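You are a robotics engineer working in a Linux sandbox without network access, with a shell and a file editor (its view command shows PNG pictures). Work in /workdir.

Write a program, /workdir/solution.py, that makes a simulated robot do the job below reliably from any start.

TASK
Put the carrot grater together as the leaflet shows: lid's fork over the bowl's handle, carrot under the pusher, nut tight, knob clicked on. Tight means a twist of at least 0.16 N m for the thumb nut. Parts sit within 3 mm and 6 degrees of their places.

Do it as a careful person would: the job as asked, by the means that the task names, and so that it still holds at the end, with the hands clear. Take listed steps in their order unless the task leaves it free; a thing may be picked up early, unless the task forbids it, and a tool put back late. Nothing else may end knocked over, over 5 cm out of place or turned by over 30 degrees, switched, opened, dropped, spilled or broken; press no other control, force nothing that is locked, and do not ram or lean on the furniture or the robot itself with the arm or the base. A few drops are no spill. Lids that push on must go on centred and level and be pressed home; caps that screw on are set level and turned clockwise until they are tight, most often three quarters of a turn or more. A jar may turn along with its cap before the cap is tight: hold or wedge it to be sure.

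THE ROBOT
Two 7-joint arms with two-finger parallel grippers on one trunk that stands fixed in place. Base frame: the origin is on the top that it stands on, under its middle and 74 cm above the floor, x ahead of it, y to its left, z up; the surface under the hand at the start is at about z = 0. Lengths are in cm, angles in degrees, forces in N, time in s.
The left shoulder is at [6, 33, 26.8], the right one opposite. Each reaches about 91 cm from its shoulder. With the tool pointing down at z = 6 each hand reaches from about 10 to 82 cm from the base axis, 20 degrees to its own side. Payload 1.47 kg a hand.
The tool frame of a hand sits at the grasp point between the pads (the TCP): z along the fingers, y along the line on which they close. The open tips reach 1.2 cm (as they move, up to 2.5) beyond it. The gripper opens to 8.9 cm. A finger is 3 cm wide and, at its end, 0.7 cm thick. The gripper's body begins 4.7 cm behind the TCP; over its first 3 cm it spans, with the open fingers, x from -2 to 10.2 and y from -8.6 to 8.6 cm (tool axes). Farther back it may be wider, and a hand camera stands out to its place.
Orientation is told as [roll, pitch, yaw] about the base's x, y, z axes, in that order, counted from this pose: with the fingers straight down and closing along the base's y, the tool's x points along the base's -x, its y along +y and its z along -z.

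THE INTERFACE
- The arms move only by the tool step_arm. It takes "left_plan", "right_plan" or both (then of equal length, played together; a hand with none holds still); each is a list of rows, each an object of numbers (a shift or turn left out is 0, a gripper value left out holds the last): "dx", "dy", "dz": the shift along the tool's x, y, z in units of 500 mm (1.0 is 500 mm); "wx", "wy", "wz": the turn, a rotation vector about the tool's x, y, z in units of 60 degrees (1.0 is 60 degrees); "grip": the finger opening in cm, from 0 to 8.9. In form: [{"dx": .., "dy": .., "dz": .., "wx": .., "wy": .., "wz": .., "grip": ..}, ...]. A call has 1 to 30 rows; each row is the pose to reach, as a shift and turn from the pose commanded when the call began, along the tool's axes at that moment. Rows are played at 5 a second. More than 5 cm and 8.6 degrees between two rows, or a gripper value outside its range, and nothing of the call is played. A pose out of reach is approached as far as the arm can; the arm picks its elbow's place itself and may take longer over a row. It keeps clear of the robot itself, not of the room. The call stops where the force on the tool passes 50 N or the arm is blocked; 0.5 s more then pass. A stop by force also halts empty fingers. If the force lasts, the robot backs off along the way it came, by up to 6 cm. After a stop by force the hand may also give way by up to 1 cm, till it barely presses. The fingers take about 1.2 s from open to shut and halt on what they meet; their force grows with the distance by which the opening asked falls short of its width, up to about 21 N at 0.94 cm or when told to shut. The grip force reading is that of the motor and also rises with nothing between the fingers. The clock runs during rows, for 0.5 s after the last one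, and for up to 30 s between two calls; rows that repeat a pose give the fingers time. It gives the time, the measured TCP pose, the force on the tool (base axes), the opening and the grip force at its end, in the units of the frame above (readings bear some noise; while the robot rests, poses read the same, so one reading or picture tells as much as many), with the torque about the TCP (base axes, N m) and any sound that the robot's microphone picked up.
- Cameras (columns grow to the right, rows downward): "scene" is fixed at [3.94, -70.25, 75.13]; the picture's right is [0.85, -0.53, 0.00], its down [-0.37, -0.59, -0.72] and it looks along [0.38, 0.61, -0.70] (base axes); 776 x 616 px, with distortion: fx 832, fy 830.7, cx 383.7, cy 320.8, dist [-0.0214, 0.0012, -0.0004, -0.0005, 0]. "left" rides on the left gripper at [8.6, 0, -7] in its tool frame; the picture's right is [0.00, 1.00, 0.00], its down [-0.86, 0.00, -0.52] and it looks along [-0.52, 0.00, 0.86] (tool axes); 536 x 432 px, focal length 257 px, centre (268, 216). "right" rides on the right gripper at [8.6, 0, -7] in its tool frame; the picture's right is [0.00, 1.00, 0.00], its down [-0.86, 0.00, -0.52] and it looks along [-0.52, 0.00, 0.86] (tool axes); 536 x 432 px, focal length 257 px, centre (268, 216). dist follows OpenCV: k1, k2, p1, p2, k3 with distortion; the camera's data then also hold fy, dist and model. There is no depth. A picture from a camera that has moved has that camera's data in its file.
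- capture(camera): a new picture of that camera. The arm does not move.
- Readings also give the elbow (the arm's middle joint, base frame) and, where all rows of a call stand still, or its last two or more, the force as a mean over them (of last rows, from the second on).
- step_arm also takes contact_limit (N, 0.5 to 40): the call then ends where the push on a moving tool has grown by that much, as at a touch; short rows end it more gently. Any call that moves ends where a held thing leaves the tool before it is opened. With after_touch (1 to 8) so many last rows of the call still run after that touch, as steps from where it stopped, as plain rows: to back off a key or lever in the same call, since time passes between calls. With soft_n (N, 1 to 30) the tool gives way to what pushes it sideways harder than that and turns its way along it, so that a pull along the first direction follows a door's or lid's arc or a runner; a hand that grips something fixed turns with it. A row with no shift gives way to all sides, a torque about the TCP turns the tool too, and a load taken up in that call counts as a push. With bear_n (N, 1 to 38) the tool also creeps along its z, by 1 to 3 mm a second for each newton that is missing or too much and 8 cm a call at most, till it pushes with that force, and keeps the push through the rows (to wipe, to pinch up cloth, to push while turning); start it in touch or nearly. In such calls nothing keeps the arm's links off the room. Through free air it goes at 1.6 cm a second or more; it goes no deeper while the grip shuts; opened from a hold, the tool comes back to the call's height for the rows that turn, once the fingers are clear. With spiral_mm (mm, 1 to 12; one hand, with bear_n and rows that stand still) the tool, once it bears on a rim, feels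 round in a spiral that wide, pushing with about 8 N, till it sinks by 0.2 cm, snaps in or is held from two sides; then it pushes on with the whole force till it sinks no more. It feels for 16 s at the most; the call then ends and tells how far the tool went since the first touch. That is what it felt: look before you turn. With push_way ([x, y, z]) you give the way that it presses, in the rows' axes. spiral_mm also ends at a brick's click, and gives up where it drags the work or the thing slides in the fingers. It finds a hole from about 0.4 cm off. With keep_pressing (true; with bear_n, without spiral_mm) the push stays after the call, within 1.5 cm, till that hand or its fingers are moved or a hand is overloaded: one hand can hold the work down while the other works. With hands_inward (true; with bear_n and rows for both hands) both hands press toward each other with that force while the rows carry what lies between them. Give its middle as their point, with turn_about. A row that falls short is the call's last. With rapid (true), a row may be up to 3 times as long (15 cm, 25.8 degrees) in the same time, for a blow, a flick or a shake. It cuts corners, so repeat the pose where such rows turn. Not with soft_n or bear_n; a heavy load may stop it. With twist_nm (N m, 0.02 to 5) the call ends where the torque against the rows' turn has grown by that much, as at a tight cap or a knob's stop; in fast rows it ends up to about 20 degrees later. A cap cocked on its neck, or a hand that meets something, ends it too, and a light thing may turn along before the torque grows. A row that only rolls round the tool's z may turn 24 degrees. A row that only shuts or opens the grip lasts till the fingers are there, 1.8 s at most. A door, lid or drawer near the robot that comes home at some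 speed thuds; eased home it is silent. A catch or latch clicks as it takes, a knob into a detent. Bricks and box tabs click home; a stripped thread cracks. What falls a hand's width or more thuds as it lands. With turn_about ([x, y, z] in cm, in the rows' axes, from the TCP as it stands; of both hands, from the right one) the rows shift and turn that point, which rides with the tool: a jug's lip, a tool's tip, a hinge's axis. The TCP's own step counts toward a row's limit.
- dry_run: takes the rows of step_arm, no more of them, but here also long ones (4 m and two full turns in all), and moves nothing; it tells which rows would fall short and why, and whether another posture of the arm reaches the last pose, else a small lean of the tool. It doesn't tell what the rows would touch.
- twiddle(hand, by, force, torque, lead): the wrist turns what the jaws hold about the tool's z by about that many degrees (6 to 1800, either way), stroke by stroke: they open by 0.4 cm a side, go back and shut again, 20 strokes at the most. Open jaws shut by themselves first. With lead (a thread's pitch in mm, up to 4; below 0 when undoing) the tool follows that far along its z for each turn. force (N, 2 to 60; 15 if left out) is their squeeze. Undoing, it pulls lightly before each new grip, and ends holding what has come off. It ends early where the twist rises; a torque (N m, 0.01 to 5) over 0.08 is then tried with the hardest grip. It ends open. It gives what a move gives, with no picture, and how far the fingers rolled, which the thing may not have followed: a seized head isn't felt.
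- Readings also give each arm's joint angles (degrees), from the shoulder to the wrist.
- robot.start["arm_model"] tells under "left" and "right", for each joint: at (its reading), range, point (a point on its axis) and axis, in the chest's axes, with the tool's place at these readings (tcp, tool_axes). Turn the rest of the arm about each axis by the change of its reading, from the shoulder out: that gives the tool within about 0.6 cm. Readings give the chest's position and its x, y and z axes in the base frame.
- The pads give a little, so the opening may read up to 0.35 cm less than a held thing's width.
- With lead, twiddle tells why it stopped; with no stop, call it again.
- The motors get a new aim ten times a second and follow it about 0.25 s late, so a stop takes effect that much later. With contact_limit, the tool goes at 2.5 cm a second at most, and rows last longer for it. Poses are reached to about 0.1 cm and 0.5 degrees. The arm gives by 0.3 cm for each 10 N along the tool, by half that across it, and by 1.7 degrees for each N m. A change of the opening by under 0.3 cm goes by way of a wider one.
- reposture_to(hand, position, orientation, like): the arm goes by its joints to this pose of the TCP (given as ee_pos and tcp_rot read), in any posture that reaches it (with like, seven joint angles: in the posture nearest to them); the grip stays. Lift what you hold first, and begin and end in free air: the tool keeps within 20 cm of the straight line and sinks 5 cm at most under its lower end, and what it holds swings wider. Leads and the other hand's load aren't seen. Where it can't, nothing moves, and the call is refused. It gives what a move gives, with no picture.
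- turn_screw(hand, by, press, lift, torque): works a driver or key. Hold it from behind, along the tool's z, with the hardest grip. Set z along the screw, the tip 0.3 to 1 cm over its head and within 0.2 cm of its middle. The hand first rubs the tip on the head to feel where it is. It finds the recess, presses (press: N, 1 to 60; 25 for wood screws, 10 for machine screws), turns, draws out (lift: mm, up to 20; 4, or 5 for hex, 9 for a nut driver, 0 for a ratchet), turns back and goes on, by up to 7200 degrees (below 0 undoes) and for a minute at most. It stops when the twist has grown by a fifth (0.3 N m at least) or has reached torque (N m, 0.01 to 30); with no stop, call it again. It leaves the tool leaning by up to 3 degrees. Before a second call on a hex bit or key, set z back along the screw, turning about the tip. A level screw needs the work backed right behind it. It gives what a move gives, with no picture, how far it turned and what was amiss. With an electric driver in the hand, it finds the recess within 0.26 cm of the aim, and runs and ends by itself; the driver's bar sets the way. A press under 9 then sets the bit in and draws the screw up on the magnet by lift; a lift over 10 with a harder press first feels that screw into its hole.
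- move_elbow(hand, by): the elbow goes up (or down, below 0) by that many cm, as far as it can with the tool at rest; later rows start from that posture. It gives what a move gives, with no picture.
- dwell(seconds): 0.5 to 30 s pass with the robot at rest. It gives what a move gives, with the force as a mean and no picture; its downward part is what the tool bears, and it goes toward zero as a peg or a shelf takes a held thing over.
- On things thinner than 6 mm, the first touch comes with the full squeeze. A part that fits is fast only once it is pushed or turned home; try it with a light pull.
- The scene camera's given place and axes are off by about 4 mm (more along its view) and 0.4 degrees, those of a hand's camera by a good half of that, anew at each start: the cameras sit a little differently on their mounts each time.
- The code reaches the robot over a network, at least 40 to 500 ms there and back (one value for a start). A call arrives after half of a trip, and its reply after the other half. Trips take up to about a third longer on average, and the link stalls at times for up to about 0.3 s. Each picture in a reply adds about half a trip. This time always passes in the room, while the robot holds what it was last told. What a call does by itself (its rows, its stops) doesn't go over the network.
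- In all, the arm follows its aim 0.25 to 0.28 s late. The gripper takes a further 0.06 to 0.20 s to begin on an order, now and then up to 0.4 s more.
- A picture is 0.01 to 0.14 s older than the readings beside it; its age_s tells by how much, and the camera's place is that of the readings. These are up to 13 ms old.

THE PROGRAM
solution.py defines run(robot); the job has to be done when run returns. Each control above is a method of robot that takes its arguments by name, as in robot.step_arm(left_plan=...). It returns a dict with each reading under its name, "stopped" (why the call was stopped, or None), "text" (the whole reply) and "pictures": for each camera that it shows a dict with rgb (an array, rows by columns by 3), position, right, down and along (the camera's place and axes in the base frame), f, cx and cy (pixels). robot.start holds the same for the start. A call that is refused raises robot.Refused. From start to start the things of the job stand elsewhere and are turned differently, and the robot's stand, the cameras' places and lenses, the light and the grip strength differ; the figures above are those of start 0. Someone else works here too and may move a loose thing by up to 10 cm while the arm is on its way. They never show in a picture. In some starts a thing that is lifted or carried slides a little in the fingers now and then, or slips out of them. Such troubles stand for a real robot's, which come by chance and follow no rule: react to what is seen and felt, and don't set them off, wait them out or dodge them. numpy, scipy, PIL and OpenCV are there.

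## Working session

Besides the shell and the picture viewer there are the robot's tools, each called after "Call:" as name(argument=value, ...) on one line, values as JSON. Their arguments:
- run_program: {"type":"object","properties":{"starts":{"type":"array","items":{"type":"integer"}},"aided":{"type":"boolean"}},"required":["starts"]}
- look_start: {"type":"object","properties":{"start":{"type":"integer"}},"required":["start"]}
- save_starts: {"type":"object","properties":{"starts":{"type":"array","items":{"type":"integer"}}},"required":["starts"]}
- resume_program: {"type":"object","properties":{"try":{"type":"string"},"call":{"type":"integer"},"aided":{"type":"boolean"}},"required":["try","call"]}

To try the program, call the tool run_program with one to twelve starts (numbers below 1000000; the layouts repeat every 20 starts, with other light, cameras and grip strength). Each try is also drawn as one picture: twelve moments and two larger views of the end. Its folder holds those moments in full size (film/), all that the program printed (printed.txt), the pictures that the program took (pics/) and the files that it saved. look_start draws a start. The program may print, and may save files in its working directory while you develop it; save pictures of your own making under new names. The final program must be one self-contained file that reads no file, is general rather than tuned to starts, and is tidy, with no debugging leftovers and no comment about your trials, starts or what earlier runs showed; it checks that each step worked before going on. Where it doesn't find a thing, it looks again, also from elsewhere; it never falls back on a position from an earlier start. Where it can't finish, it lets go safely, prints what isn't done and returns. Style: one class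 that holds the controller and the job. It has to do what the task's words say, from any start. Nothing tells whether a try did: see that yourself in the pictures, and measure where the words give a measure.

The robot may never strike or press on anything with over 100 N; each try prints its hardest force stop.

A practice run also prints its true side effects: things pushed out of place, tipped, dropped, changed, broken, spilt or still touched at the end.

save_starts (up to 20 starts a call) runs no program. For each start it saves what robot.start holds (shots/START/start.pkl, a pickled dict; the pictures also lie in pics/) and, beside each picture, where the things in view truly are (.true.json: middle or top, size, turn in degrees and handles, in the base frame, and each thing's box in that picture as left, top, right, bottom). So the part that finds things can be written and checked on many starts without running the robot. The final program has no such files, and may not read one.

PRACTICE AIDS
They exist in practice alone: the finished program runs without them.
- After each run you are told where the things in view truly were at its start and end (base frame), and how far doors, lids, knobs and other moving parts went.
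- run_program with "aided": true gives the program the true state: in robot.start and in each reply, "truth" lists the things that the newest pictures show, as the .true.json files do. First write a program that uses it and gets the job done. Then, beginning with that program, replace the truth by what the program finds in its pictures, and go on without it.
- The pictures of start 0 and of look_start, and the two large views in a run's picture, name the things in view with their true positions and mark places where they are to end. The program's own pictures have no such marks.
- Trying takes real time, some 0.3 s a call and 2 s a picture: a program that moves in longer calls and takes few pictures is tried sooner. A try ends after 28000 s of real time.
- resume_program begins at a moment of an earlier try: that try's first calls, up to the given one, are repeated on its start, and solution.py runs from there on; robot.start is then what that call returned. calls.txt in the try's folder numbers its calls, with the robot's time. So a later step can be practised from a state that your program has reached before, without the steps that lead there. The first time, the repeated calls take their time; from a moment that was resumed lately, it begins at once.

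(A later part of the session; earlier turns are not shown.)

Call:
run_program(starts=[1,4,5,15], aided=true)

```text
start 1: the program ran to its end; ended at 1668 s after 880 calls; force stops 0; side effects: gr lid is still touched; picture: runs/030_start1/film.png
truly, at the start (base frame, cm): drive spindle middle [51.2, 11.0, 8.7], turned 2.0 degrees; grating disc middle [36.5, -30.0, 1.5], turned 78.0 degrees; grater lid middle [38.5, 33.3, 3.7], turned -26.0 degrees; carrot piece middle [23.0, -5.3, 2.9], turned 38.0 degrees; food pusher middle [55.4, 35.5, 2.2], turned -99.0 degrees; crank arm middle [23.3, -13.1, 2.3], turned -100.0 degrees; thumb nut middle [17.2, -22.7, 0.7], turned -166.0 degrees; crank knob middle [28.3, -6.0, 2.5], turned -113.0 degrees; leaflet middle [64.9, 1.8, 13.3], turned -90.0 degrees; grater bowl middle [39.2, 1.6, 4.3], turned -90.0 degrees; grater board middle [37.2, 3.0, 1.9], turned -90.0 degrees
truly, at the end (base frame, cm): drive spindle middle [36.2, -2.5, 10.3], turned -42.0 degrees; grating disc middle [36.4, -2.1, 7.4], turned 48.0 degrees; grater lid middle [39.3, 2.6, 19.7], turned -90.0 degrees; carrot piece middle [22.8, -5.7, 2.9], turned 38.0 degrees; food pusher middle [55.4, 35.5, 2.2], turned -99.0 degrees; crank arm middle [23.1, -13.5, 2.3], turned -100.0 degrees; thumb nut middle [17.2, -22.7, 0.7], turned -166.0 degrees; crank knob middle [28.1, -6.4, 2.5], turned -113.0 degrees; grater bowl middle [36.7, -3.1, 5.0], turned -88.0 degrees; grater board middle [37.0, 2.6, 1.9], turned -90.0 degrees; leaflet middle [64.9, 1.8, 13.3], turned -90.0 degrees
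the lid did not go in; trying again
the lid did not go in; trying again
the lid did not go in; trying again
the lid did not go in; trying again
the lid did not go in; trying again
the lid did not go in; trying again
Not done: the lid could not be put in
touches {'spindle': 1, 'disc': 4, 'lid': 154} real 4158

start 4: the program ran to its end; ended at 452 s after 184 calls; force stops 0; side effects: gr disc is still touched; picture: runs/030_start4/film.png
truly, at the start (base frame, cm): drive spindle middle [41.4, 28.9, 8.7], turned -134.0 degrees; grating disc middle [29.6, -28.4, 1.7], turned -28.0 degrees; grater lid middle [26.3, 28.4, 3.7], turned -166.0 degrees; carrot piece middle [13.5, 5.8, 1.9], turned 43.0 degrees; food pusher middle [42.6, 21.8, 3.2], turned 60.0 degrees; crank arm middle [22.6, 0.8, 2.3], turned 73.0 degrees; thumb nut middle [12.2, -6.4, 0.7], turned -95.0 degrees; crank knob middle [28.5, 1.0, 2.5], turned 86.0 degrees; leaflet middle [64.2, 3.0, 13.3], turned -90.0 degrees; grater bowl middle [39.2, 1.6, 4.3], turned -90.0 degrees; grater board middle [37.2, 3.0, 1.9], turned -90.0 degrees
truly, at the end (base frame, cm): drive spindle middle [39.1, 3.1, 9.5], turned -168.0 degrees; grating disc middle [39.1, 3.1, 9.4], turned -169.0 degrees; grater lid middle [26.3, 28.4, 3.7], turned -166.0 degrees; carrot piece middle [13.5, 5.8, 1.9], turned 43.0 degrees; food pusher middle [42.6, 21.8, 3.2], turned 60.0 degrees; crank arm middle [22.6, 0.8, 2.3], turned 73.0 degrees; thumb nut middle [12.2, -6.4, 0.7], turned -95.0 degrees; crank knob middle [28.5, 1.0, 2.5], turned 86.0 degrees; grater bowl middle [39.2, 1.6, 4.3], turned -90.0 degrees; grater board middle [37.2, 3.0, 1.9], turned -90.0 degrees; leaflet middle [64.2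, 3.0, 13.3], turned -90.0 degrees
Not done: row 4 steps farther than a row can; nothing moved
touches {'spindle': 1, 'disc': 9} real 939

start 5: the program ran to its end; ended at 1153 s after 576 calls; force stops 0; side effects: gr crank is still touched; picture: runs/030_start5/film.png
truly, at the start (base frame, cm): drive spindle middle [44.3, 13.6, 8.7], turned 88.0 degrees; grating disc middle [49.6, -47.9, 1.8], turned 85.0 degrees; grater lid middle [26.6, 3.6, 3.7], turned -19.0 degrees; carrot piece middle [28.6, -52.3, 1.9], turned 65.0 degrees; food pusher middle [46.9, -3.8, 3.2], turned -153.0 degrees; crank arm middle [14.4, -25.1, 1.3], turned -47.0 degrees; thumb nut middle [27.4, -20.6, 1.7], turned -11.0 degrees; crank knob middle [18.3, -41.6, 1.5], turned 110.0 degrees; grater bowl middle [39.2, -18.4, 4.3], turned -90.0 degrees; grater board middle [37.2, -17.0, 1.9], turned -90.0 degrees; leaflet middle [64.2, -17.0, 13.3], turned -90.0 degrees
truly, at the end (base frame, cm): drive spindle middle [39.1, -16.9, 9.5], turned 61.0 degrees; grating disc middle [39.2, -16.9, 6.6], turned 61.0 degrees; grater lid middle [39.2, -17.6, 9.1], turned -90.0 degrees; carrot piece middle [39.1, -12.2, 8.0], turned 122.0 degrees; food pusher middle [39.1, -12.2, 12.1], turned -166.0 degrees; crank arm middle [37.9, -19.3, 15.9], turned -114.0 degrees; thumb nut middle [39.0, -16.8, 16.7], turned 141.0 degrees; crank knob middle [18.3, -41.6, 1.5], turned 110.0 degrees; grater bowl middle [39.2, -18.3, 4.3], turned -90.0 degrees; grater board middle [37.2, -17.0, 1.9], turned -90.0 degrees; leaflet middle [64.2, -17.0, 13.3], turned -90.0 degrees; door lever middle [77.2, 61.1, 28.1], turned to -0.0 degrees (shut 0.0, open 40.0)
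truly, parts that move: door lever turns from 0 (shut) to 40 (open) degrees: -0 at the start, -0 to -0 on the way, -0 at the end
the fingers did not get round the nut; trying again
Not done: the left hand found no way
touches {'spindle': 1, 'disc': 4, 'lid': 1, 'pusher': 1, 'crank': 1, 'nut': 1} real 2991

start 15: the program ran to its end; ended at 923 s after 377 calls; force stops 0; side effects: none; picture: runs/030_start15/film.png
truly, at the start (base frame, cm): drive spindle middle [52.2, 27.5, 8.7], turned 177.0 degrees; grating disc middle [43.8, -28.1, 1.8], turned -3.0 degrees; grater lid middle [35.5, 21.0, 3.7], turned -99.0 degrees; carrot piece middle [22.7, -4.5, 2.9], turned -166.0 degrees; food pusher middle [49.5, 17.6, 3.2], turned -175.0 degrees; crank arm middle [22.9, -27.7, 2.3], turned -80.0 degrees; thumb nut middle [27.8, 3.7, 1.7], turned 92.0 degrees; crank knob middle [19.7, -18.1, 1.5], turned -171.0 degrees; grater bowl middle [39.2, -3.4, 4.3], turned -90.0 degrees; leaflet middle [65.0, -3.4, 13.3], turned -90.0 degrees; grater board middle [37.2, -2.0, 1.9], turned -90.0 degrees; door lever middle [77.2, 76.1, 28.1], turned to -0.0 degrees (shut 0.0, open 40.0)
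truly, at the end (base frame, cm): drive spindle middle [39.2, -2.0, 9.5], turned 134.0 degrees; grating disc middle [39.2, -2.1, 6.6], turned 45.0 degrees; grater lid middle [39.2, -2.8, 9.1], turned -91.0 degrees; food pusher middle [39.3, 2.5, 12.1], turned 154.0 degrees; crank arm middle [22.9, -27.7, 2.3], turned -80.0 degrees; thumb nut middle [27.8, 3.7, 1.7], turned 92.0 degrees; crank knob middle [19.7, -18.1, 1.5], turned -171.0 degrees; grater bowl middle [39.2, -3.4, 4.3], turned -90.0 degrees; grater board middle [37.2, -2.0, 1.9], turned -90.0 degrees
truly, parts that move: door lever turns from 0 (shut) to 40 (open) degrees: -0 at the start, -0 to -0 on the way, -0 at the end
the disc slipped out of the fingers; trying again
the left hand found no way; trying again
the left hand found no way; trying again
the left hand found no way; trying again
the left hand found no way; trying again
the left hand found no way; trying again
the left hand found no way; trying again
Not done: the crank could not be put in
touches {'spindle': 1, 'disc': 3, 'lid': 1, 'pusher': 4} real 1776
```

```bash
cd /workdir; ls; wc -l src/*.py dev/*.py; ls runs | tail -20
```

```text
dev
pics
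runs
shots
solution.py
src
start0
   216 src/a_geometry.py
   129 src/b_models.py
   282 src/c_vision.py
   108 src/d_planning.py
    57 src/e_grasps.py
   485 src/f_job.py
   125 dev/all.py
   100 dev/base.py
     4 dev/build.py
    15 dev/e1.py
    20 dev/e10.py
    10 dev/e2.py
     9 dev/e3.py
     6 dev/e4.py
    14 dev/e5.py
     7 dev/e6.py
    17 dev/e7.py
    13 dev/e8.py
    19 dev/e9.py
    21 dev/g1.py
    10 dev/k1.py
    25 dev/kin.py
    10 dev/layouts.py
    66 dev/lib.py
    22 dev/models.py
    16 dev/mont.py
    22 dev/ortho.py
    15 dev/overview.py
    78 dev/t_log.py
    25 dev/t_survey.py
    18 dev/v1.py
    13 dev/v2.py
     9 dev/v3.py
    16 dev/v4.py
    19 dev/v5.py
    13 dev/v6.py
     9 dev/v7.py
     7 dev/zoom.py
  2050 total
028_start11
028_start12
028_start13
028_start14
028_start3
028_start4
028_start5
028_start6
028_start7
028_start8
028_start9
029_start15
029_start16
029_start17
029_start18
029_start19
030_start1
030_start15
030_start4
030_start5
```

```bash
cd /workdir; cat src/a_geometry.py src/b_models.py
```

```text
"""Assembles the carrot grater with two arms and their hand cameras.

Every part has a small solid model. The models are fitted to the edges in the pictures, keep the
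hands clear of things, and give the grasps. Lengths are in cm, angles in degrees, forces in N.
"""
from types import SimpleNamespace as Record

import cv2
import numpy as np
from scipy.spatial.transform import Rotation

NOTHING, WHITE, STEEL, BLACK, ORANGE, GREEN, CLEAR, FINGER, WOOD, TABLE = range(10)
UP = np.array([0., 0., 1.])


# ---------------------------------------------------------------- poses (4 x 4 matrices)

def pose(place=(0, 0, 0), turn=(0, 0, 0)):
    """The pose at `place`, turned by the rotation vector `turn`."""
    result = np.eye(4)
    result[:3, :3] = Rotation.from_rotvec(turn, degrees=True).as_matrix()
    result[:3, 3] = place
    return result


def spin(angle):
    return pose(turn=(0, 0, angle))


def inverse(frame):
    return np.linalg.inv(frame)


def apply(frame, points):
    return np.asarray(points) @ frame[:3, :3].T + frame[:3, 3]


def nudged(frame, shift=(0, 0, 0), turn=(0, 0, 0)):
    """The pose shifted, and turned about its own origin, along the outer axes."""
    result = pose(turn=turn) @ frame
    result[:3, 3] = frame[:3, 3] + shift
    return result


def change(start, end):
    """The shift and turn (six numbers) that nudge `start` to `end`."""
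    turn = Rotation.from_matrix(end[:3, :3] @ start[:3, :3].T).as_rotvec(degrees=True)
    return np.r_[end[:3, 3] - start[:3, 3], turn]


def length(vector):
    return np.linalg.norm(vector, axis=-1)


def wrapped(angle, period=360):
    return (angle + period / 2) % period - period / 2


def bearing(vector):
    return np.degrees(np.arctan2(vector[..., 1], vector[..., 0]))


def lean(frame):
    """The angle between the z axis of a pose and the vertical."""
    return np.degrees(np.arccos(np.clip(frame[2, 2], -1, 1)))


def yaw(frame):
    """How far a pose is turned about the vertical."""
    return np.degrees(np.arctan2(frame[..., 1, 0] - frame[..., 0, 1], frame[..., 0, 0] + frame[..., 1, 1]))


def upright(frame):
    return pose(frame[:3, 3], (0, 0, yaw(frame)))


def raised(frame, height):
    return pose(height * UP) @ frame


def attitude(heading, tilt=0):
    """A hand that points down, its camera toward `heading`, leaning to that side by `tilt`."""
    return spin(heading) @ pose(turn=(0, tilt, 0)) @ pose(turn=(180, 0, 0))


# ---------------------------------------------------------------- solids
# A solid lists its edges as samples (point, step along the edge, the normals of both faces).
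# `hit` tells how far rays go till they meet it, `distance` how far points are from it.

def edge_line(start, end, normal, other):
    count = int(np.clip(length(end - start) / .2, 2, 40))
    step = (end - start) / count
    return [(start + step * (i + .5), step, normal, other) for i in range(count)]


def outside(*gaps):
    """The signed distance to a body, from the gaps to it along axes at right angles."""
    gaps = np.stack(gaps, axis=-1)
    return length(np.maximum(gaps, 0)) + np.minimum(gaps.max(axis=-1), 0)


def lathe(colour, profile, x=0.):
    """A solid of revolution about the upright through (x, 0); (r, z) runs anticlockwise."""
    first = np.array(profile, float)
    run = np.roll(first, -1, axis=0) - first
    normals = run[:, ::-1] * (1, -1) / length(run)[:, None]
    centre = np.array([x, 0, 0])
    rise = np.where(run[:, 1] == 0, 1e-3 * run[:, 0], run[:, 1])
    slope = run[:, 0] / rise
    (inner, low), (outer, high) = first.min(axis=0), first.max(axis=0)

    def swept(pair, angle):
        return np.array([pair[0] * np.cos(angle), pair[0] * np.sin(angle), pair[1]])

    edges = []
    for i, corner in enumerate(first):
        count = int(np.clip(corner[0] * 30, 20, 110)) if corner[0] else 0
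        for angle in np.linspace(0, 2 * np.pi, count, endpoint=False):
            step = swept((2 * np.pi * corner[0] / count, 0), angle + np.pi / 2)
            edges.append((centre + swept(corner, angle), step,
                          swept(normals[i - 1], angle), swept(normals[i], angle)))

    def contour(eye):
        eye, lines = eye - centre, []
        for corner, side, normal in zip(first, run, normals):
            if normal[0] > .3:
                cosine = (normal @ corner - normal[1] * eye[2]) / (normal[0] * length(eye[:2]) + 1e-9)
                for sign in (-1, 1) if abs(cosine) < .97 else ():
                    angle = np.arctan2(eye[1], eye[0]) + sign * np.arccos(cosine)
                    lines += edge_line(centre + swept(corner, angle), centre + swept(corner + side, angle),
                                       swept(normal, angle - .1), swept(normal, angle + .1))
        return lines

    def hit(eye, rays):
        eye = eye - centre
        radius, widening = first[:, 0] + slope * (eye[2] - first[:, 1]), slope * rays[:, 2:]
        a = (rays[:, :2] ** 2).sum(axis=1)[:, None] - widening ** 2
        b = (rays[:, :2] @ eye[:2])[:, None] - radius * widening
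        root = np.sqrt(b ** 2 - a * (eye[:2] @ eye[:2] - radius ** 2))
        reach = np.stack([(root - b) / a, (-root - b) / a])
        share = (eye[2] + reach * rays[:, 2:] - first[:, 1]) / rise
        return np.where((reach > 0) & (share >= 0) & (share <= 1), reach, np.inf).min(axis=(0, 2))

    def distance(points):
        radius, z = np.hypot(points[..., 0] - x, points[..., 1]), points[..., 2]
        return outside(np.maximum(radius - outer, inner - radius if inner else -np.inf),
                       np.maximum(low - z, z - high))

    return Record(colour=colour, edges=edges, contour=contour, hit=hit, distance=distance)


def rod(colour, radius, low, high, bore=0., x=0.):
    return lathe(colour, [(bore, low), (radius, low), (radius, high), (bore, high)], x)


def prism(colour, corners, low, high):
    """An upright prism on anticlockwise corners."""
    first = np.array(corners, float)
    run = np.roll(first, -1, axis=0) - first
    normals = np.c_[run[:, 1], -run[:, 0], np.zeros(len(run))] / length(run)[:, None]
    edges = []
    for i, (corner, side) in enumerate(zip(first, run)):
        edges += edge_line(np.r_[corner, high], np.r_[corner + side, high], normals[i], UP)
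        if high > low:
            edges += edge_line(np.r_[corner, low], np.r_[corner + side, low], normals[i], -UP)
            edges += edge_line(np.r_[corner, low], np.r_[corner, high], normals[i - 1], normals[i])

    def hit(eye, rays):
        start, facing = first - eye[:2], rays[:, :2] @ normals[:, :2].T
        reach = (start * normals[:, :2]).sum(axis=1) / facing
        share = (rays[:, :2] @ run.T * reach - (start * run).sum(axis=1)) / (run ** 2).sum(axis=1)
        crossed = (share >= 0) & (share < 1)
        z = eye[2] + reach * rays[:, 2:]
        nearest = np.where(crossed & (reach > 0) & (z >= low) & (z <= high), reach, np.inf).min(axis=1)
        face = (np.clip(eye[2], low, high) - eye[2]) / rays[:, 2]
        on_face = (face > 0) & ((crossed & (reach > face[:, None])).sum(axis=1) % 2 == 1)
        return np.where(on_face, np.minimum(face, nearest), nearest)

    def distance(points):
        beyond = points[:, :2] @ normals[:, :2].T - (first * normals[:, :2]).sum(axis=1)
        return outside(beyond.max(axis=1), np.maximum(low - points[:, 2], points[:, 2] - high))

    return Record(colour=colour, edges=edges, contour=lambda eye: [], hit=hit, distance=distance)


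def block(colour, xs, ys, zs):
    return prism(colour, [(xs[0], ys[0]), (xs[1], ys[0]), (xs[1], ys[1]), (xs[0], ys[1])], *zs)


def square(colour, half, low, high):
    return block(colour, (-half, half), (-half, half), (low, high))


def shape(*solids, marks=()):
    """A rigid thing. `marks` are seen by their edges but hide nothing (holes, clear plastic)."""
    drawn = solids + tuple(marks)
    edges = np.array([edge for solid in drawn for edge in solid.edges])
    colours = np.concatenate([[solid.colour] * len(solid.edges) for solid in drawn])
    middle = (edges[:, 0].min(axis=0) + edges[:, 0].max(axis=0)) / 2
    return Record(solids=solids, drawn=drawn, edges=edges, colours=colours, middle=middle,
                  radius=length(edges[:, 0] - middle).max())


def cast(scene, eye, rays):
    """How far each ray goes in a scene of (shape, pose) pairs, and the colour that it meets."""
    depth, colour = np.full(len(rays), np.inf), np.full(len(rays), NOTHING)
    for form, place in scene:
        origin, local = apply(inverse(place), eye), rays @ place[:3, :3]
        near = np.flatnonzero(length(np.cross(local, form.middle - origin)) < form.radius + .1)
        for solid in form.solids if len(near) else ():
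            with np.errstate(all='ignore'):
                reach = solid.hit(origin, local[near])
            first = reach < depth[near]
            depth[near[first]], colour[near[first]] = reach[first], solid.colour
    return depth, colour


# ---------------------------------------------------------------- the grater
# A part's z axis runs up from its foot. The bowl's handle, the lid's fork and the crank's arm
# point along x. `seat` is the part's place in the frame of the bowl.

def part(form, sign, period, leans=(0,), pinch=(0, 0, 0, 0), tips=(), seat=(0, 0, 0), key=None, catches=()):
    """A part, and how it is found, held and put in.

    sign: a round patch (colour, place, radius) that gives it away in a picture.
    period: it looks the same every so many degrees; 0 if it is round.
    leans: the angles at which it can rest.
    pinch: the cylinder (x, radius, low, high) for the pads, which end at one of the heights `tips`.
    key: the part and the period that it has to be lined up with.
    catches: the heights over the seat where it can catch, and the part that it must meet there.
    """
    return Record(form=form, sign=sign, period=period, leans=leans, tips=tips, seat=pose(seat), key=key,
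                  pinch=Record(**dict(zip(('x', 'radius', 'low', 'high'), pinch))), catches=catches)


LOBES = [radius * spin(45 * i + angle)[:2, 0]
         for i in range(8) for radius, angle in ((1.28, -7), (1.28, 7), (1.15, 22.5))]
CHUTE_X, PIN_X = -4.615, 5.84

PARTS = {
    'bowl': part(
        shape(rod(WHITE, 8.013, .63, 6.6, 7.634), rod(WHITE, 7.68, .63, 1.1), rod(STEEL, .472, 1.1, 4.01),
              block(GREEN, (8, 10.79), (-.844, .844), (5.135, 6.5))),
        sign=(STEEL, (0, 0, 5.5), 7.5), period=360),
    'spindle': part(
        shape(rod(WHITE, 1.12, 0, 3.75), rod(WHITE, 1.8, 3.75, 3.97), square(WHITE, .58, 3.97, 5.2),
              rod(WHITE, .57, 5.2, 12.83), square(STEEL, .398, 12.83, 14.05), rod(STEEL, .255, 14.05, 15.38)),
        sign=(WHITE, (0, 0, 3.3), 1.5), period=90, leans=(0, 97.7), pinch=(0, .58, 5.6, 12.8), tips=(9.2, 7.5),
        seat=(0, 0, .8), catches=((3.21, 'bowl'),)),
    'disc': part(
        shape(rod(STEEL, 6.97, 0, .31), rod(ORANGE, 1.495, .31, 1.52), marks=[square(ORANGE, .624, 1.52, 1.52)]),
        sign=(ORANGE, (0, 0, .9), 1.5), period=90, pinch=(0, 1.5, .31, 1.52), tips=(.5,),
        seat=(0, 0, 4.8), key=('spindle', 90),
        catches=((11.38, 'spindle'), (10.05, 'spindle'), (8.83, 'spindle'), (1.2, 'bowl'))),
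    'lid': part(
        shape(rod(GREEN, 1.95, 1.61, 5.45, 1.62, CHUTE_X), rod(GREEN, 1.195, 1.61, 2.82, .665),
              block(GREEN, (8.14, 9.63), (-1.485, 1.485), (1.29, 1.62)),
              block(GREEN, (8.45, 9.63), (1.1, 1.485), (.07, 1.29)),
              block(GREEN, (8.45, 9.63), (-1.485, -1.1), (.07, 1.29)), rod(CLEAR, 8.23, 1.2, 1.61)),
        sign=(GREEN, (CHUTE_X, 0, 3.5), 1.9), period=360, pinch=(CHUTE_X, 1.87, 1.61, 5.45), tips=(1.95,),
        seat=(0, 0, 5.4), key=('bowl', 360),
        catches=((9.58, 'spindle'), (8.25, 'spindle'), (7.03, 'spindle'), (1.1, 'bowl'))),
    'carrot': part(
        shape(lathe(ORANGE, [(0, 0), (1.24, 0), (1.4, 3.8), (0, 3.8)])),
        sign=(ORANGE, (0, 0, 1.9), 1.4), period=0, leans=(0, 87.6), pinch=(0, 1.39, 0, 3.8), tips=(2.2, 1.5),
        seat=(CHUTE_X, 0, 5.11), catches=((5.74, 'lid'),)),
    'pusher': part(
        shape(rod(WHITE, 1.5, .12, 3.18), rod(WHITE, 1.9, 3.18, 4.385)),
        sign=(WHITE, (0, 0, 2.5), 1.7), period=0, leans=(0, 82.8), pinch=(0, 1.9, 3.18, 4.385), tips=(2.6, 2.2),
        seat=(CHUTE_X, 0, 8.91), catches=((1.82, 'lid'),)),
    'crank': part(
        shape(rod(ORANGE, 1.185, 0, 1.49), block(ORANGE, (.9, 6.66), (-.67, .67), (.16, 1.085)),
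              rod(STEEL, .335, 1.085, 2.57, x=PIN_X), marks=[square(ORANGE, .427, 1.49, 1.49)]),
        sign=(ORANGE, (0, 0, .8), 1.2), period=360, pinch=(0, 1.19, 0, 1.49), tips=(.25,),
        seat=(0, 0, 13.6), key=('spindle', 90), catches=((2.58, 'spindle'), (1.25, 'spindle'))),
    'nut': part(
        shape(prism(BLACK, LOBES, 0, 1.4), marks=[rod(BLACK, .32, 1.39, 1.4)]),
        sign=(BLACK, (0, 0, .7), 1.2), period=45, pinch=(0, 1.24, 0, 1.4), tips=(.25,),
        seat=(0, 0, 15.6), catches=((.58, 'spindle'),)),
    'knob': part(
        shape(lathe(GREEN, [(0, 0), (1.075, 0), (1.075, 1.8), (1.18, 2.48), (.84, 3.04), (0, 3.04)])),
        sign=(GREEN, (0, 0, 1.7), 1.15), period=0, leans=(0, 87.5), pinch=(0, 1.17, 1.2, 2.7), tips=(.8, .4),
        seat=(PIN_X, 0, 14.7), catches=((1.47, 'crank'),)),
}

# How far built-in parts can shift and turn between two looks.
PLAY = {'bowl': (.05, .05, .003, .001, .001, .3), 'spindle': (.01, .01, .003, .7, .7, 5),
        'lid': (.05, .05, .05, .2, .2, .5), 'crank': (.03, .03, .03, 1, 1, 3)}


# ---------------------------------------------------------------- the robot and the room

BASES = {'left': np.array([6., 33, 0]), 'right': np.array([6., -33, 0])}
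CAMERA = pose((8.6, 0, -7)) @ pose(turn=(0, -31.15, 0)) @ spin(90)
WIDE = 8.9


def fingertip(opening):
    """How far the fingers reach beyond the TCP."""
    return np.sqrt(5.5 ** 2 - (opening / 2 - .8) ** 2) - 3


def fingers(opening):
    """The fingers as the hand's camera sees them."""
    end, blocks = fingertip(opening), []
    for side in (-1, 1):
        for wide, thick, ahead, behind in ((1.55, .8, .05, 3.9), (1.4, 1.5, -.9, 9), (1.4, 4.5, -4.8, 9)):
            ys = sorted((side * opening / 2, side * (opening / 2 + thick)))
            blocks.append(block(FINGER, (-wide, wide), ys, (end - behind, end + ahead)))
    return shape(*blocks)


def beads(start, end, radius):
    """Balls (x, y, z, radius) along a line."""
    count = int(np.ceil(length(np.subtract(end, start)) / radius / 1.2)) + 1
    return np.c_[np.linspace(start, end, count), np.full(count, radius)]


def hand_balls(opening):
    """Balls that fill the hand and the wrist, in the frame of the tool."""
    end, half = fingertip(opening), opening / 2
    finger = [beads((x, half + .35, end - .35), (x, half + .35, end - 1.2), .35) for x in np.linspace(-1.2, 1.2, 5)]
    finger += [beads((x, half + .7, end - 1.7), (x, half + .7, end - 5), .7) for x in (-.85, 0, .85)]
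    finger += [beads((0, half + 1.4, end - 5), (0, half + 4, end - 8), 1.4),
               beads((0, half + 4, end - 8), (0, 4, -7.5), 1.5),
               beads((.6, 3, -7.3), (.3, 2.5, -11), 3), beads((0, 1.7, -12), (0, 1.3, -16), 4.2)]
    finger = np.concatenate(finger)
    return np.concatenate([
        finger, finger * (1, -1, 1, 1), beads((.6, 0, -7.3), (.3, 0, -11), 3),
        beads((-4.2, 0, -10), (-4.2, 0, -11), 2.8), beads((9.3, 0, -8.6), (9.3, 0, -8.6), 2.8),
        beads((8, 0, -9.7), (3.7, 0, -12.5), 1.6), beads((0, 0, -18), (0, 0, -27), 5.2)])


POST = shape(rod(NOTHING, 6, 0, 100))
ARM_FOOT = shape(rod(NOTHING, 6.4, 0, 1.5), rod(NOTHING, 5, 1.5, 16), rod(NOTHING, 7, 16, 30))
FIXTURES = [(POST, pose())] + [(ARM_FOOT, pose(base)) for base in BASES.values()]

# These share the bowl's axes. The board's frame lies under the bowl, the leaflet's on its lower edge.
TOP = shape(block(TABLE, (-59, 59), (-45, 35), (-4, -1)))
BOARD = shape(block(WOOD, (-31, 31), (-18, 14), (-1, 0)))
PEG = shape(block(WOOD, (-27, -26), (8.5, 9.5), (0, 2.8)))
WALL = shape(block(NOTHING, (-90, 90), (35, 40), (-1, 120)), block(NOTHING, (-90, 90), (7, 35), (64, 120)))
LEAFLET = shape(block(WHITE, (-21, 21), (0, 30), (0, 0)))
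LEAFLET_BULK = shape(block(NOTHING, (-21, 21), (0, 30), (-12, -.05)))
LEAFLET_PLACE = pose((0, 15.9, -.4), (60, 0, 0))
```

```bash
cd /workdir; cat src/f_job.py
```

```text
# ---------------------------------------------------------------- the job

STEPS = ('spindle', 'disc', 'lid', 'carrot', 'pusher', 'crank', 'nut', 'knob')
LOOKOUTS = {  # the spot on the table, and the heading and tilt of the hand
    'right': (((42, -5), 20, -31), ((18, -10), 30, -10), ((45, -35), 0, -31), ((20, -42), -20, 0)),
    'left': (((48, 35), 0, -31), ((50, 8), -40, -31), ((22, 8), -30, -10), ((22, 35), 0, 0))}
PARKED = {hand: from_polar(hand, (32, 50 * np.sign(base[1]), 32, 0, 0, 0)) for hand, base in BASES.items()}
TIGHT = .2


class GraterJob:
    """Drives the robot and does the job. A step that fails raises RuntimeError."""

    def __init__(self, robot):
        self.robot, self.readings = robot, robot.start
        self.aim = {hand: self.tool(hand) for hand in BASES}
        self.mount = dict.fromkeys(BASES, CAMERA)
        self.tint = {}
        self.ground = [(TOP, pose((40, 0, 2), (0, 0, -90)))]
        self.room = list(FIXTURES)
        self.places = {}
        self.built = ['bowl']
        self.load = None
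        self.parked = set()

    # ------------------------------------------------------------ moving

    def tool(self, hand):
        turn = Rotation.from_euler('xyz', self.readings[hand + '_tcp_rot'], degrees=True)
        return pose(self.readings[hand + '_ee_pos'], turn.as_rotvec(degrees=True)) @ attitude(180)

    def opening(self, hand):
        return self.readings[hand + '_grip_width']

    def things(self, names):
        return [(PARTS[name].form, self.places[name]) for name in names if name in self.places]

    def scene(self, without=None):
        return self.ground + self.room + self.things(name for name in self.places if name != without)

    def carries(self, hand):
        return self.load is not None and self.load.hand == hand

    def play(self, hand, poses, **options):
        """Moves a hand through the poses. Tells whether it got to the last one."""
        poses = list(poses) + [poses[-1]]
        self.parked.discard(hand)
        for first in range(0, len(poses), 30):
            chunk, start = poses[first:first + 30], self.aim[hand]
            self.readings = self.robot.step_arm(**{hand + '_plan': rows(start, chunk)}, **options)
            tool = self.tool(hand)
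            aim = nearest([start] + chunk, tool) if self.readings['stopped'] else chunk[-1]
            error = change(aim, tool)
            short = length(error[:3]) > .8 or length(error[3:]) > 3
            self.aim[hand] = tool if short else nudged(aim, *(.15 * error).reshape(2, 3))
            self.check_load()
            if short or self.readings['stopped']:
                return False
        return True

    def move(self, hand, goal, step, **options):
        return self.play(hand, line(self.aim[hand], goal, step), **options)

    def lift(self, hand, height):
        self.move(hand, raised(self.aim[hand], height), .8 if self.carries(hand) else 2)

    def set_grip(self, hand, opening):
        if abs(opening - self.opening(hand)) > .3:
            self.readings = self.robot.step_arm(**{hand + '_plan': [{'grip': float(opening)}]})

    def check_load(self):
        if self.load and self.opening(self.load.hand) < 2 * self.load.kind.pinch.radius - .55:
            name, tool = self.load.name, self.tool(self.load.hand)
            self.places[name], self.load = pose(tool[:3, 3] * (1, 1, 0)), None
            raise RuntimeError(f'the {name} slipped out of the fingers')

    def travel(self, hand, goal, alone=True):
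        """Takes a hand to a pose by a clear way. A load is carried low and slowly."""
        for other in set(BASES) - {hand} if alone else ():
            self.park(other)
        balls, step, lowest = hand_balls(self.opening(hand)), 3, 21
        if self.carries(hand):
            points = apply(self.load.grip, self.load.kind.form.edges[::8, 0])
            balls, step, lowest = np.r_[balls, np.c_[points, np.full(len(points), .3)]], 1, 0
        legs = route(hand, self.aim[hand], goal, balls, self.scene(), step, lowest)
        if legs is None or not all(self.play(hand, leg) for leg in legs):
            raise RuntimeError(f'the {hand} hand found no way')

    def reaches(self, hand, stops):
        """Whether the arm can follow a way through some poses."""
        poses = [self.aim[hand]]
        for stop in stops:
            level = max(poses[-1][2, 3], stop[2, 3])
            poses += swing(hand, *(raised(tool, level - tool[2, 3]) for tool in (poses[-1], stop)), 15) + [stop]
        poses = poses[:0:-(len(poses) // 30 + 1)][::-1]
        return f'{hand} hand would fall short' not in self.robot.dry_run(**{hand + '_plan': rows(self.aim[hand], poses)})

    def visit(self, hand, tool):
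        """Takes an empty hand to a pose to look from, if that is clear. Tells whether it got there."""
        if np.isinf(strain(hand, tool)) or clearance(hand, tool, hand_balls(WIDE), self.scene()) < 1:
            return False
        try:
            self.travel(hand, tool)
        except RuntimeError:
            return False
        self.set_grip(hand, WIDE)
        return True

    def park(self, hand):
        if hand not in self.parked:
            self.travel(hand, PARKED[hand], alone=False)
            self.readings = self.robot.move_elbow(hand=hand, by=20)
            self.parked.add(hand)

    def unwind(self, hand):
        """Rolls the wrist away from the nearer end of its range."""
        roll = self.readings[hand + '_joint angles'][6] * self.robot.start['arm_model'][hand]['axis'][6][2]
        self.move(hand, nudged(self.aim[hand], turn=(0, 0, -roll / 3)), 3)

    # ------------------------------------------------------------ looking

    def snapshot(self, hand):
        picture, tool = self.robot.capture(camera=hand)['pictures'][hand], self.tool(hand)
        return Record(hand=hand, rgb=np.float32(picture['rgb']), tool=tool, opening=self.opening(hand),
                      focal=picture['f'], centre=np.array([picture['cx'], picture['cy']]) - .5)

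    def view(self, shot, scene):
        """A snapshot made ready for fitting, with the things that could hide something in it."""
        view = altered(shot, eye=shot.tool @ self.mount[shot.hand], scene=[], depth=np.inf, known=NOTHING)
        return staged(tinted(view, self.tint[shot.hand]), [(fingers(shot.opening), shot.tool)] + scene)

    def lookouts(self, hand, turn=0):
        return [viewpoint((*spot, 0), 37, heading + turn, tilt) for spot, heading, tilt in LOOKOUTS[hand]]

    def survey(self):
        """Finds the bowl, the room about it and the loose parts, and calibrates both cameras."""
        self.unwind('left')
        self.park('left')
        self.unwind('right')
        shots = []
        for hand in LOOKOUTS:
            own = [self.snapshot(hand) for tool in self.lookouts(hand) if self.visit(hand, tool)]
            self.tint[hand] = table_tint(own)
            if 'bowl' not in self.places:
                self.locate('bowl', [self.view(shot, self.scene()) for shot in own]) or self.search('bowl')
            self.calibrate(hand, own)
            shots += own
        self.furnish(shots)
        views = [self.view(shot, self.scene()) for shot in shots]
        for name in ('lid', 'disc', 'spindle', 'crank', 'pusher', 'carrot', 'knob', 'nut'):
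            if self.locate(name, views):
                views = [staged(view, self.things([name])) for view in views]
        for name in STEPS:
            if name not in self.places:
                self.search(name)

    def calibrate(self, hand, shots):
        """Finds how a camera sits on its hand, from views of the bowl from all round."""
        bowl = self.places['bowl']
        rim = apply(bowl, 4.8 * UP)
        tools = [viewpoint(rim, 18, bearing(rim - BASES[hand]) + roll, tilt)
                 for roll, tilt in ((-100, -10), (-30, -31), (30, 10), (100, -10))]
        shots = shots + [self.snapshot(hand) for tool in tools if self.visit(hand, raised(tool, 20 - tool[2, 3]))]
        result = fit(PARTS['bowl'].form, upright(raised(bowl, 1 - bowl[2, 3])), [self.view(shot, []) for shot in shots],
                     (1, 1, .02, .001, .001, 5), 14, play=.3)
        if result.support < .5:
            raise RuntimeError(f'the {hand} camera could not be calibrated')
        self.mount[hand], self.places['bowl'] = self.mount[hand] @ result.remount, result.pose
        self.ground = [(TOP, result.pose), (BOARD, result.pose)]

    def furnish(self, shots):
        """Adds what stands behind the board to the room."""
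        board = self.ground[-1][1]
        views = best_views(LEAFLET, board @ LEAFLET_PLACE, [self.view(shot, []) for shot in shots], 3)
        leaflet = best(fit(LEAFLET, board @ pose((aside, 0, 0)) @ LEAFLET_PLACE, views, (1, 2, .3, .1, .5, 2), 14)
                       for aside in range(-8, 9, 2))
        self.room += [(PEG, board), (WALL, board), (LEAFLET_BULK, leaflet.pose)]

    def locate(self, name, views):
        result = find(PARTS[name], views)
        if result is None or result.score < .7:
            return False
        self.places[name] = result.pose
        return True

    def search(self, name):
        """Looks for a part, first where it last was and then from all over the table."""
        stations = [(hand, tool) for turn in (0, 40, -40) for hand in self.tint for tool in self.lookouts(hand, turn)]
        if name in self.places:
            spot = self.places.pop(name)[:3, 3] * (1, 1, 0)
            hand = min(BASES, key=lambda hand: length(spot - BASES[hand]) + 15 * (hand in self.parked))
            stations = [(hand, viewpoint(spot, 34, bearing(spot - BASES[hand]) + roll, tilt))
                        for roll, tilt in ((0, -15), (70, -15), (-70, -15))] + stations
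        for hand, tool in stations:
            if self.visit(hand, tool) and self.locate(name, [self.view(self.snapshot(hand), self.scene())]):
                return
        raise RuntimeError(f'the {name} was not found')

    def spot(self, name, hand):
        """Looks at a loose part from where the hand is. Tells whether it still is about where it was."""
        result = settle(PARTS[name], self.places[name], [self.view(self.snapshot(hand), self.scene(name))])
        if result.score < .7:
            return False
        self.places[name] = result.pose
        return True

    def refit(self, name, shots, hiding=()):
        """Fits a built-in part again. Tells how well the pictures bear it out."""
        kind, place = PARTS[name], self.places[name]
        views = [self.view(shot, self.things(set(self.built) - {name}) + list(hiding)) for shot in shots]
        guesses = twins(kind, place, views) if name == 'spindle' and len(shots) > 1 else [place]
        result = best(fit(kind.form, guess, views, PLAY.get(name, (.1, .1, .1, 1, 1, 3))) for guess in guesses)
        if result.support > .4 and result.expected > 20:
            self.places[name] = result.pose
        return result

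    def watch_load(self, mate=None):
        """Looks how the load sits in the fingers, and where the part is that it has to meet."""
        load, shot = self.load, self.snapshot(self.load.hand)
        views = [self.view(shot, self.things(self.built))]
        firm = fit(load.kind.form, load.grip, views, (.02, .02, .02, .3, .3, .3), held=True)
        loose = fit(load.kind.form, load.grip, views, (.4, .2, .4, 3, 6, 5), 14, held=True)
        load.grip = (loose if loose.support > 1.08 * firm.support else firm).pose
        if mate:
            self.refit(mate, [shot], [(load.kind.form, shot.tool @ load.grip)])

    # ------------------------------------------------------------ putting a part in

    def seat(self, name, mate='bowl', height=0):
        """A part's place, or one `height` over it, as set by another part."""
        return self.places[mate] @ inverse(PARTS[mate].seat) @ PARTS[name].seat @ pose(height * UP)

    def goals(self, name):
        """The poses in which a part can go onto its seat."""
        kind = PARTS[name]
        turns = np.arange(0, 360, 15)
        if kind.key:
            turns = yaw(self.places[kind.key[0]]) + np.arange(0, 360, kind.key[1])
        if kind.period == 360:
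            turns = [min(turns, key=lambda turn: abs(wrapped(turn - yaw(self.places['bowl']))))]
        return [pose(self.seat(name, kind.catches[-1][1])[:3, 3], (0, 0, turn)) for turn in turns]

    def drop(self, name, grip):
        """How far over its seat a part has to be let go, since the fingers can't enter the chute."""
        height, mate = PARTS[name].catches[0]
        return max(height + .3 - tip_height(PARTS[name], grip), 0) if mate == 'lid' else 0

    def stops(self, name, grip, goal):
        """Poses of the hand on a part's way down to its seat."""
        heights = np.linspace(PARTS[name].catches[0][0] + 2, self.drop(name, grip), 6)
        ends = [pose(goal[:3, 3], (0, 0, yaw(self.places['bowl'])))] if name == 'crank' else []
        return [place @ inverse(grip) for place in [raised(goal, height) for height in heights] + ends]

    def plan(self, name):
        """The easiest grasp that takes a part to its seat."""
        kind, scene = PARTS[name], self.scene(name)
        balls = hand_balls(2 * kind.pinch.radius + 1)
        others = scene[len(self.ground):]
        options = grasps(kind, self.places[name], self.goals(name), self.ground, others,
                         lambda hand, grip, goal: clearance(hand, self.stops(name, grip, goal), balls, scene) > .1)
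        for _, plan in zip(range(25), options):
            for other in set(BASES) - {plan.hand}:
                self.park(other)
            stops = self.stops(name, plan.grip, plan.goal)
            if self.reaches(plan.hand, [plan.tool, stops[0], stops[-1]]):
                return plan
        raise RuntimeError(f'no grasp takes the {name} to its place')

    def approach(self, name):
        """Brings the open fingers round a part. Returns the grasp, or None if the part is not there."""
        plan = self.plan(name)
        for _ in range(4):
            hand = plan.hand
            self.set_grip(hand, plan.opening)
            self.travel(hand, plan.hover)
            if not self.spot(name, hand):
                return None
            plan = self.plan(name)
            way = change(self.aim[plan.hand], plan.hover)
            if plan.hand == hand and length(way[:3]) < 2.5 and length(way[3:]) < 25:
                break
        else:
            return None
        self.set_grip(hand, plan.opening)
        self.move(hand, plan.hover, 1.5)
        expected = apply(self.places[name], (PARTS[name].pinch.x, 0, PARTS[name].pinch.low))
        if self.move(hand, plan.tool, .45, contact_limit=5) and self.spot(name, hand):
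            if length(apply(self.places[name], (PARTS[name].pinch.x, 0, PARTS[name].pinch.low)) - expected) < .45:
                return plan
        self.move(hand, plan.hover, 1.5)
        return None

    def pick(self, name):
        for _ in range(5):
            plan = self.approach(name)
            if plan:
                break
            self.search(name)
        else:
            raise RuntimeError(f'the fingers did not get round the {name}')
        kind, hand = PARTS[name], plan.hand
        self.set_grip(hand, 0)
        if abs(self.opening(hand) - 2 * kind.pinch.radius) > .4:
            self.set_grip(hand, plan.opening)
            self.move(hand, plan.hover, 1.5)
            raise RuntimeError(f'the fingers did not close on the {name}')
        origin = self.places.pop(name)
        grip = inverse(self.tool(hand)) @ origin
        grip[1, 3] -= apply(grip, (kind.pinch.x, 0, tip_height(kind, grip) + .5))[1]
        self.load = Record(name=name, kind=kind, hand=hand, grip=grip, origin=origin, plan=plan)
        self.move(hand, plan.hover, .6)
        self.watch_load()

    def held_at(self, height, turn, misses=0):
        """The tool pose that holds the load at a height over its seat. After misses it feels about."""
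        name, catches = self.load.name, self.load.kind.catches
        mate = next((mate for catch, mate in catches if catch < height + .45), catches[-1][1])
        shift = .055 * np.sqrt(max(misses - 2, 0)) * spin(137.5 * misses)[:3, 0]
        if self.load.kind.key and height < catches[-1][0] + .8:
            turn += (0, 0, 1, -1, 0, 2, -2, 1, -1, 3, -3)[misses % 11] * (1.2 if name == 'lid' else 3.5)
        return pose(self.seat(name, mate, height)[:3, 3] + shift, (0, 0, turn)) @ inverse(self.load.grip)

    def load_height(self):
        load = self.load
        return (self.tool(load.hand) @ load.grip)[2, 3] - self.seat(load.name)[2, 3]

    def turn_for_load(self):
        return min((yaw(goal) for goal in self.goals(self.load.name)),
                   key=lambda turn: abs(wrapped(turn - yaw(self.load.plan.goal))))

    def insert(self):
        """Lowers the load onto its seat. Where it catches, it is lifted, looked at and tried again."""
        name, hand, catches = self.load.name, self.load.hand, self.load.kind.catches
        catch, mate = catches[0]
        height, misses = catch + 1.5, 0
        self.travel(hand, self.held_at(height, self.turn_for_load()))
        while misses < 25:
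            self.watch_load(mate)
            turn, end = self.turn_for_load(), self.drop(name, self.load.grip)
            self.move(hand, self.held_at(height, turn, misses), .5, contact_limit=6)
            heights = descent(height, end if end > .1 else -.25, [catch for catch, _ in catches])
            self.play(hand, [self.held_at(level, turn, misses) for level in heights], contact_limit=2.5)
            height = self.load_height()
            if height < end + .3 or name == 'knob' and height < catch - .4:
                return
            touched = min(catches, key=lambda other: abs(other[0] - height))
            misses, (catch, mate) = misses + 1 if touched[0] == catch else 1, touched
            height += .45
            self.lift(hand, .45)
        raise RuntimeError(f'the {name} did not go in')

    def press_home(self):
        """Pushes the knob down till it clicks."""
        hand = self.load.hand
        for limit in (3, 5, 7):
            if 'snap' in self.readings['text']:
                return
            self.move(hand, raised(self.aim[hand], -.3 - max(self.load_height(), 0)), .06, contact_limit=limit)
        if 'snap' not in self.readings['text']:
            raise RuntimeError('the knob did not click on')

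    def let_go(self):
        load, self.load = self.load, None
        self.places[load.name] = self.tool(load.hand) @ load.grip
        self.set_grip(load.hand, self.opening(load.hand) + 1)
        self.lift(load.hand, max(22 - self.aim[load.hand][2, 3], 5))

    def put_back(self):
        """Takes the load out of the grater and sets it down where it came from."""
        load = self.load
        if length((self.tool(load.hand) @ load.grip - self.seat(load.name))[:2, 3]) < 1.5:
            self.lift(load.hand, max(load.kind.catches[0][0] + 1.5 - self.load_height(), .1))
        tool = load.origin @ inverse(load.grip)
        if clearance(load.hand, tool, hand_balls(load.plan.opening), self.scene()) < 0:
            tool = load.plan.tool
        self.travel(load.hand, raised(tool, 4))
        self.move(load.hand, raised(tool, -.2), .2, contact_limit=3)
        self.let_go()

    def inspect(self, hand, name):
        """Looks at the grater from several sides. Tells whether a part sits in its place."""
        top = apply(self.places['bowl'], 22 * UP)
        headings = yaw(self.places['bowl']) + np.array([30, 105, 180])
        if abs(wrapped(yaw(self.aim[hand] @ attitude(0)) - headings[1]) - 75) < 75:
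            headings = headings[::-1]
        shots = [self.snapshot(hand) for heading in headings if self.visit(hand, pose(top) @ attitude(heading))]
        results = {other: self.refit(other, shots) for other in self.built
                   if other in ('bowl', 'spindle', 'lid', 'crank', name)}
        error = change(self.seat(name), self.places[name])
        return results[name].support > .3 and length(error[:3]) < .6 and lean(self.places[name]) < 7

    def install(self, name):
        """Puts a part in its place, and tries again if that goes wrong."""
        for attempt in range(6):
            try:
                if attempt:
                    self.recover(name)
                self.pick(name)
                hand = self.load.hand
                self.insert()
                if name == 'knob':
                    self.press_home()
                if name == 'crank':
                    self.move(hand, self.stops(name, self.load.grip, self.tool(hand) @ self.load.grip)[-1], .3)
                self.let_go()
                self.places[name][2, 3] = self.seat(name)[2, 3]
                self.built.append(name)
                if self.inspect(hand, name):
                    return
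                self.built.remove(name)
                raise RuntimeError(f'the {name} does not sit in its place')
            except RuntimeError as trouble:
                print(f'{trouble}; trying again')
        raise RuntimeError(f'the {name} could not be put in')

    def recover(self, name):
        if self.load:
            self.put_back()
        self.search(name)

    # ------------------------------------------------------------ the nut and the crank

    def straddle(self):
        """Sets the right hand's fingers on both sides of the crank's end, from the side."""
        crank = upright(self.places['crank'])
        self.set_grip('right', 2.4)
        for tilt in (60, 52, 68):
            tool = crank @ pose((5.3, 0, .5)) @ attitude(0, tilt) @ pose((0, 0, -2.2))
            outside = nudged(tool, 4 * crank[:3, 0])
            self.park('left')
            if self.reaches('right', [outside, tool]):
                self.travel('right', outside)
                if self.move('right', tool, .4, contact_limit=4):
                    return outside
                self.move('right', outside, 1)
        raise RuntimeError('the crank could not be held')

    def tighten(self):
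        """Screws the nut down with the left hand while the right one keeps the crank from turning."""
        outside = self.straddle()
        axis, height = self.seat('nut', 'spindle')[:3, 3], fingertip(2.5) + .25
        heading = bearing(axis - BASES['left']) + 110
        self.set_grip('left', 4)
        self.travel('left', pose(axis + (height + 4) * UP) @ attitude(heading), alone=False)
        twist = 0
        for stroke in range(40):
            start = pose(axis + (height - min(.03 * stroke, .45)) * UP) @ attitude(heading)
            self.move('left', start, .5)
            rest = self.readings['left_torque'][2]
            self.set_grip('left', 0)
            if abs(self.opening('left') - 2.5) > .4:
                break
            self.play('left', [nudged(start, -.04 * share * UP, -120 * share * UP) for share in np.arange(1, 13) / 12],
                      twist_nm=TIGHT + .03)
            self.readings = self.robot.dwell(seconds=.5)
            twist = self.readings['left_torque'][2] - rest
            if twist >= TIGHT:
                break
            self.set_grip('left', 3.6)
        self.set_grip('left', 4)
        self.lift('left', 5)
        self.park('left')
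        self.move('right', outside, 1)
        if twist < TIGHT - .03:
            raise RuntimeError('the nut did not get tight')
        self.places['nut'] = raised(self.places['nut'], -.55)
        self.inspect('right', 'crank')

    def run(self):
        try:
            self.survey()
            for name in STEPS:
                self.install(name)
                if name == 'nut':
                    self.tighten()
            for hand in BASES:
                self.park(hand)
            print('The grater is put together.')
        except (RuntimeError, self.robot.Refused) as trouble:
            print(f'Not done: {trouble}')


def run(robot):
    GraterJob(robot).run()
```

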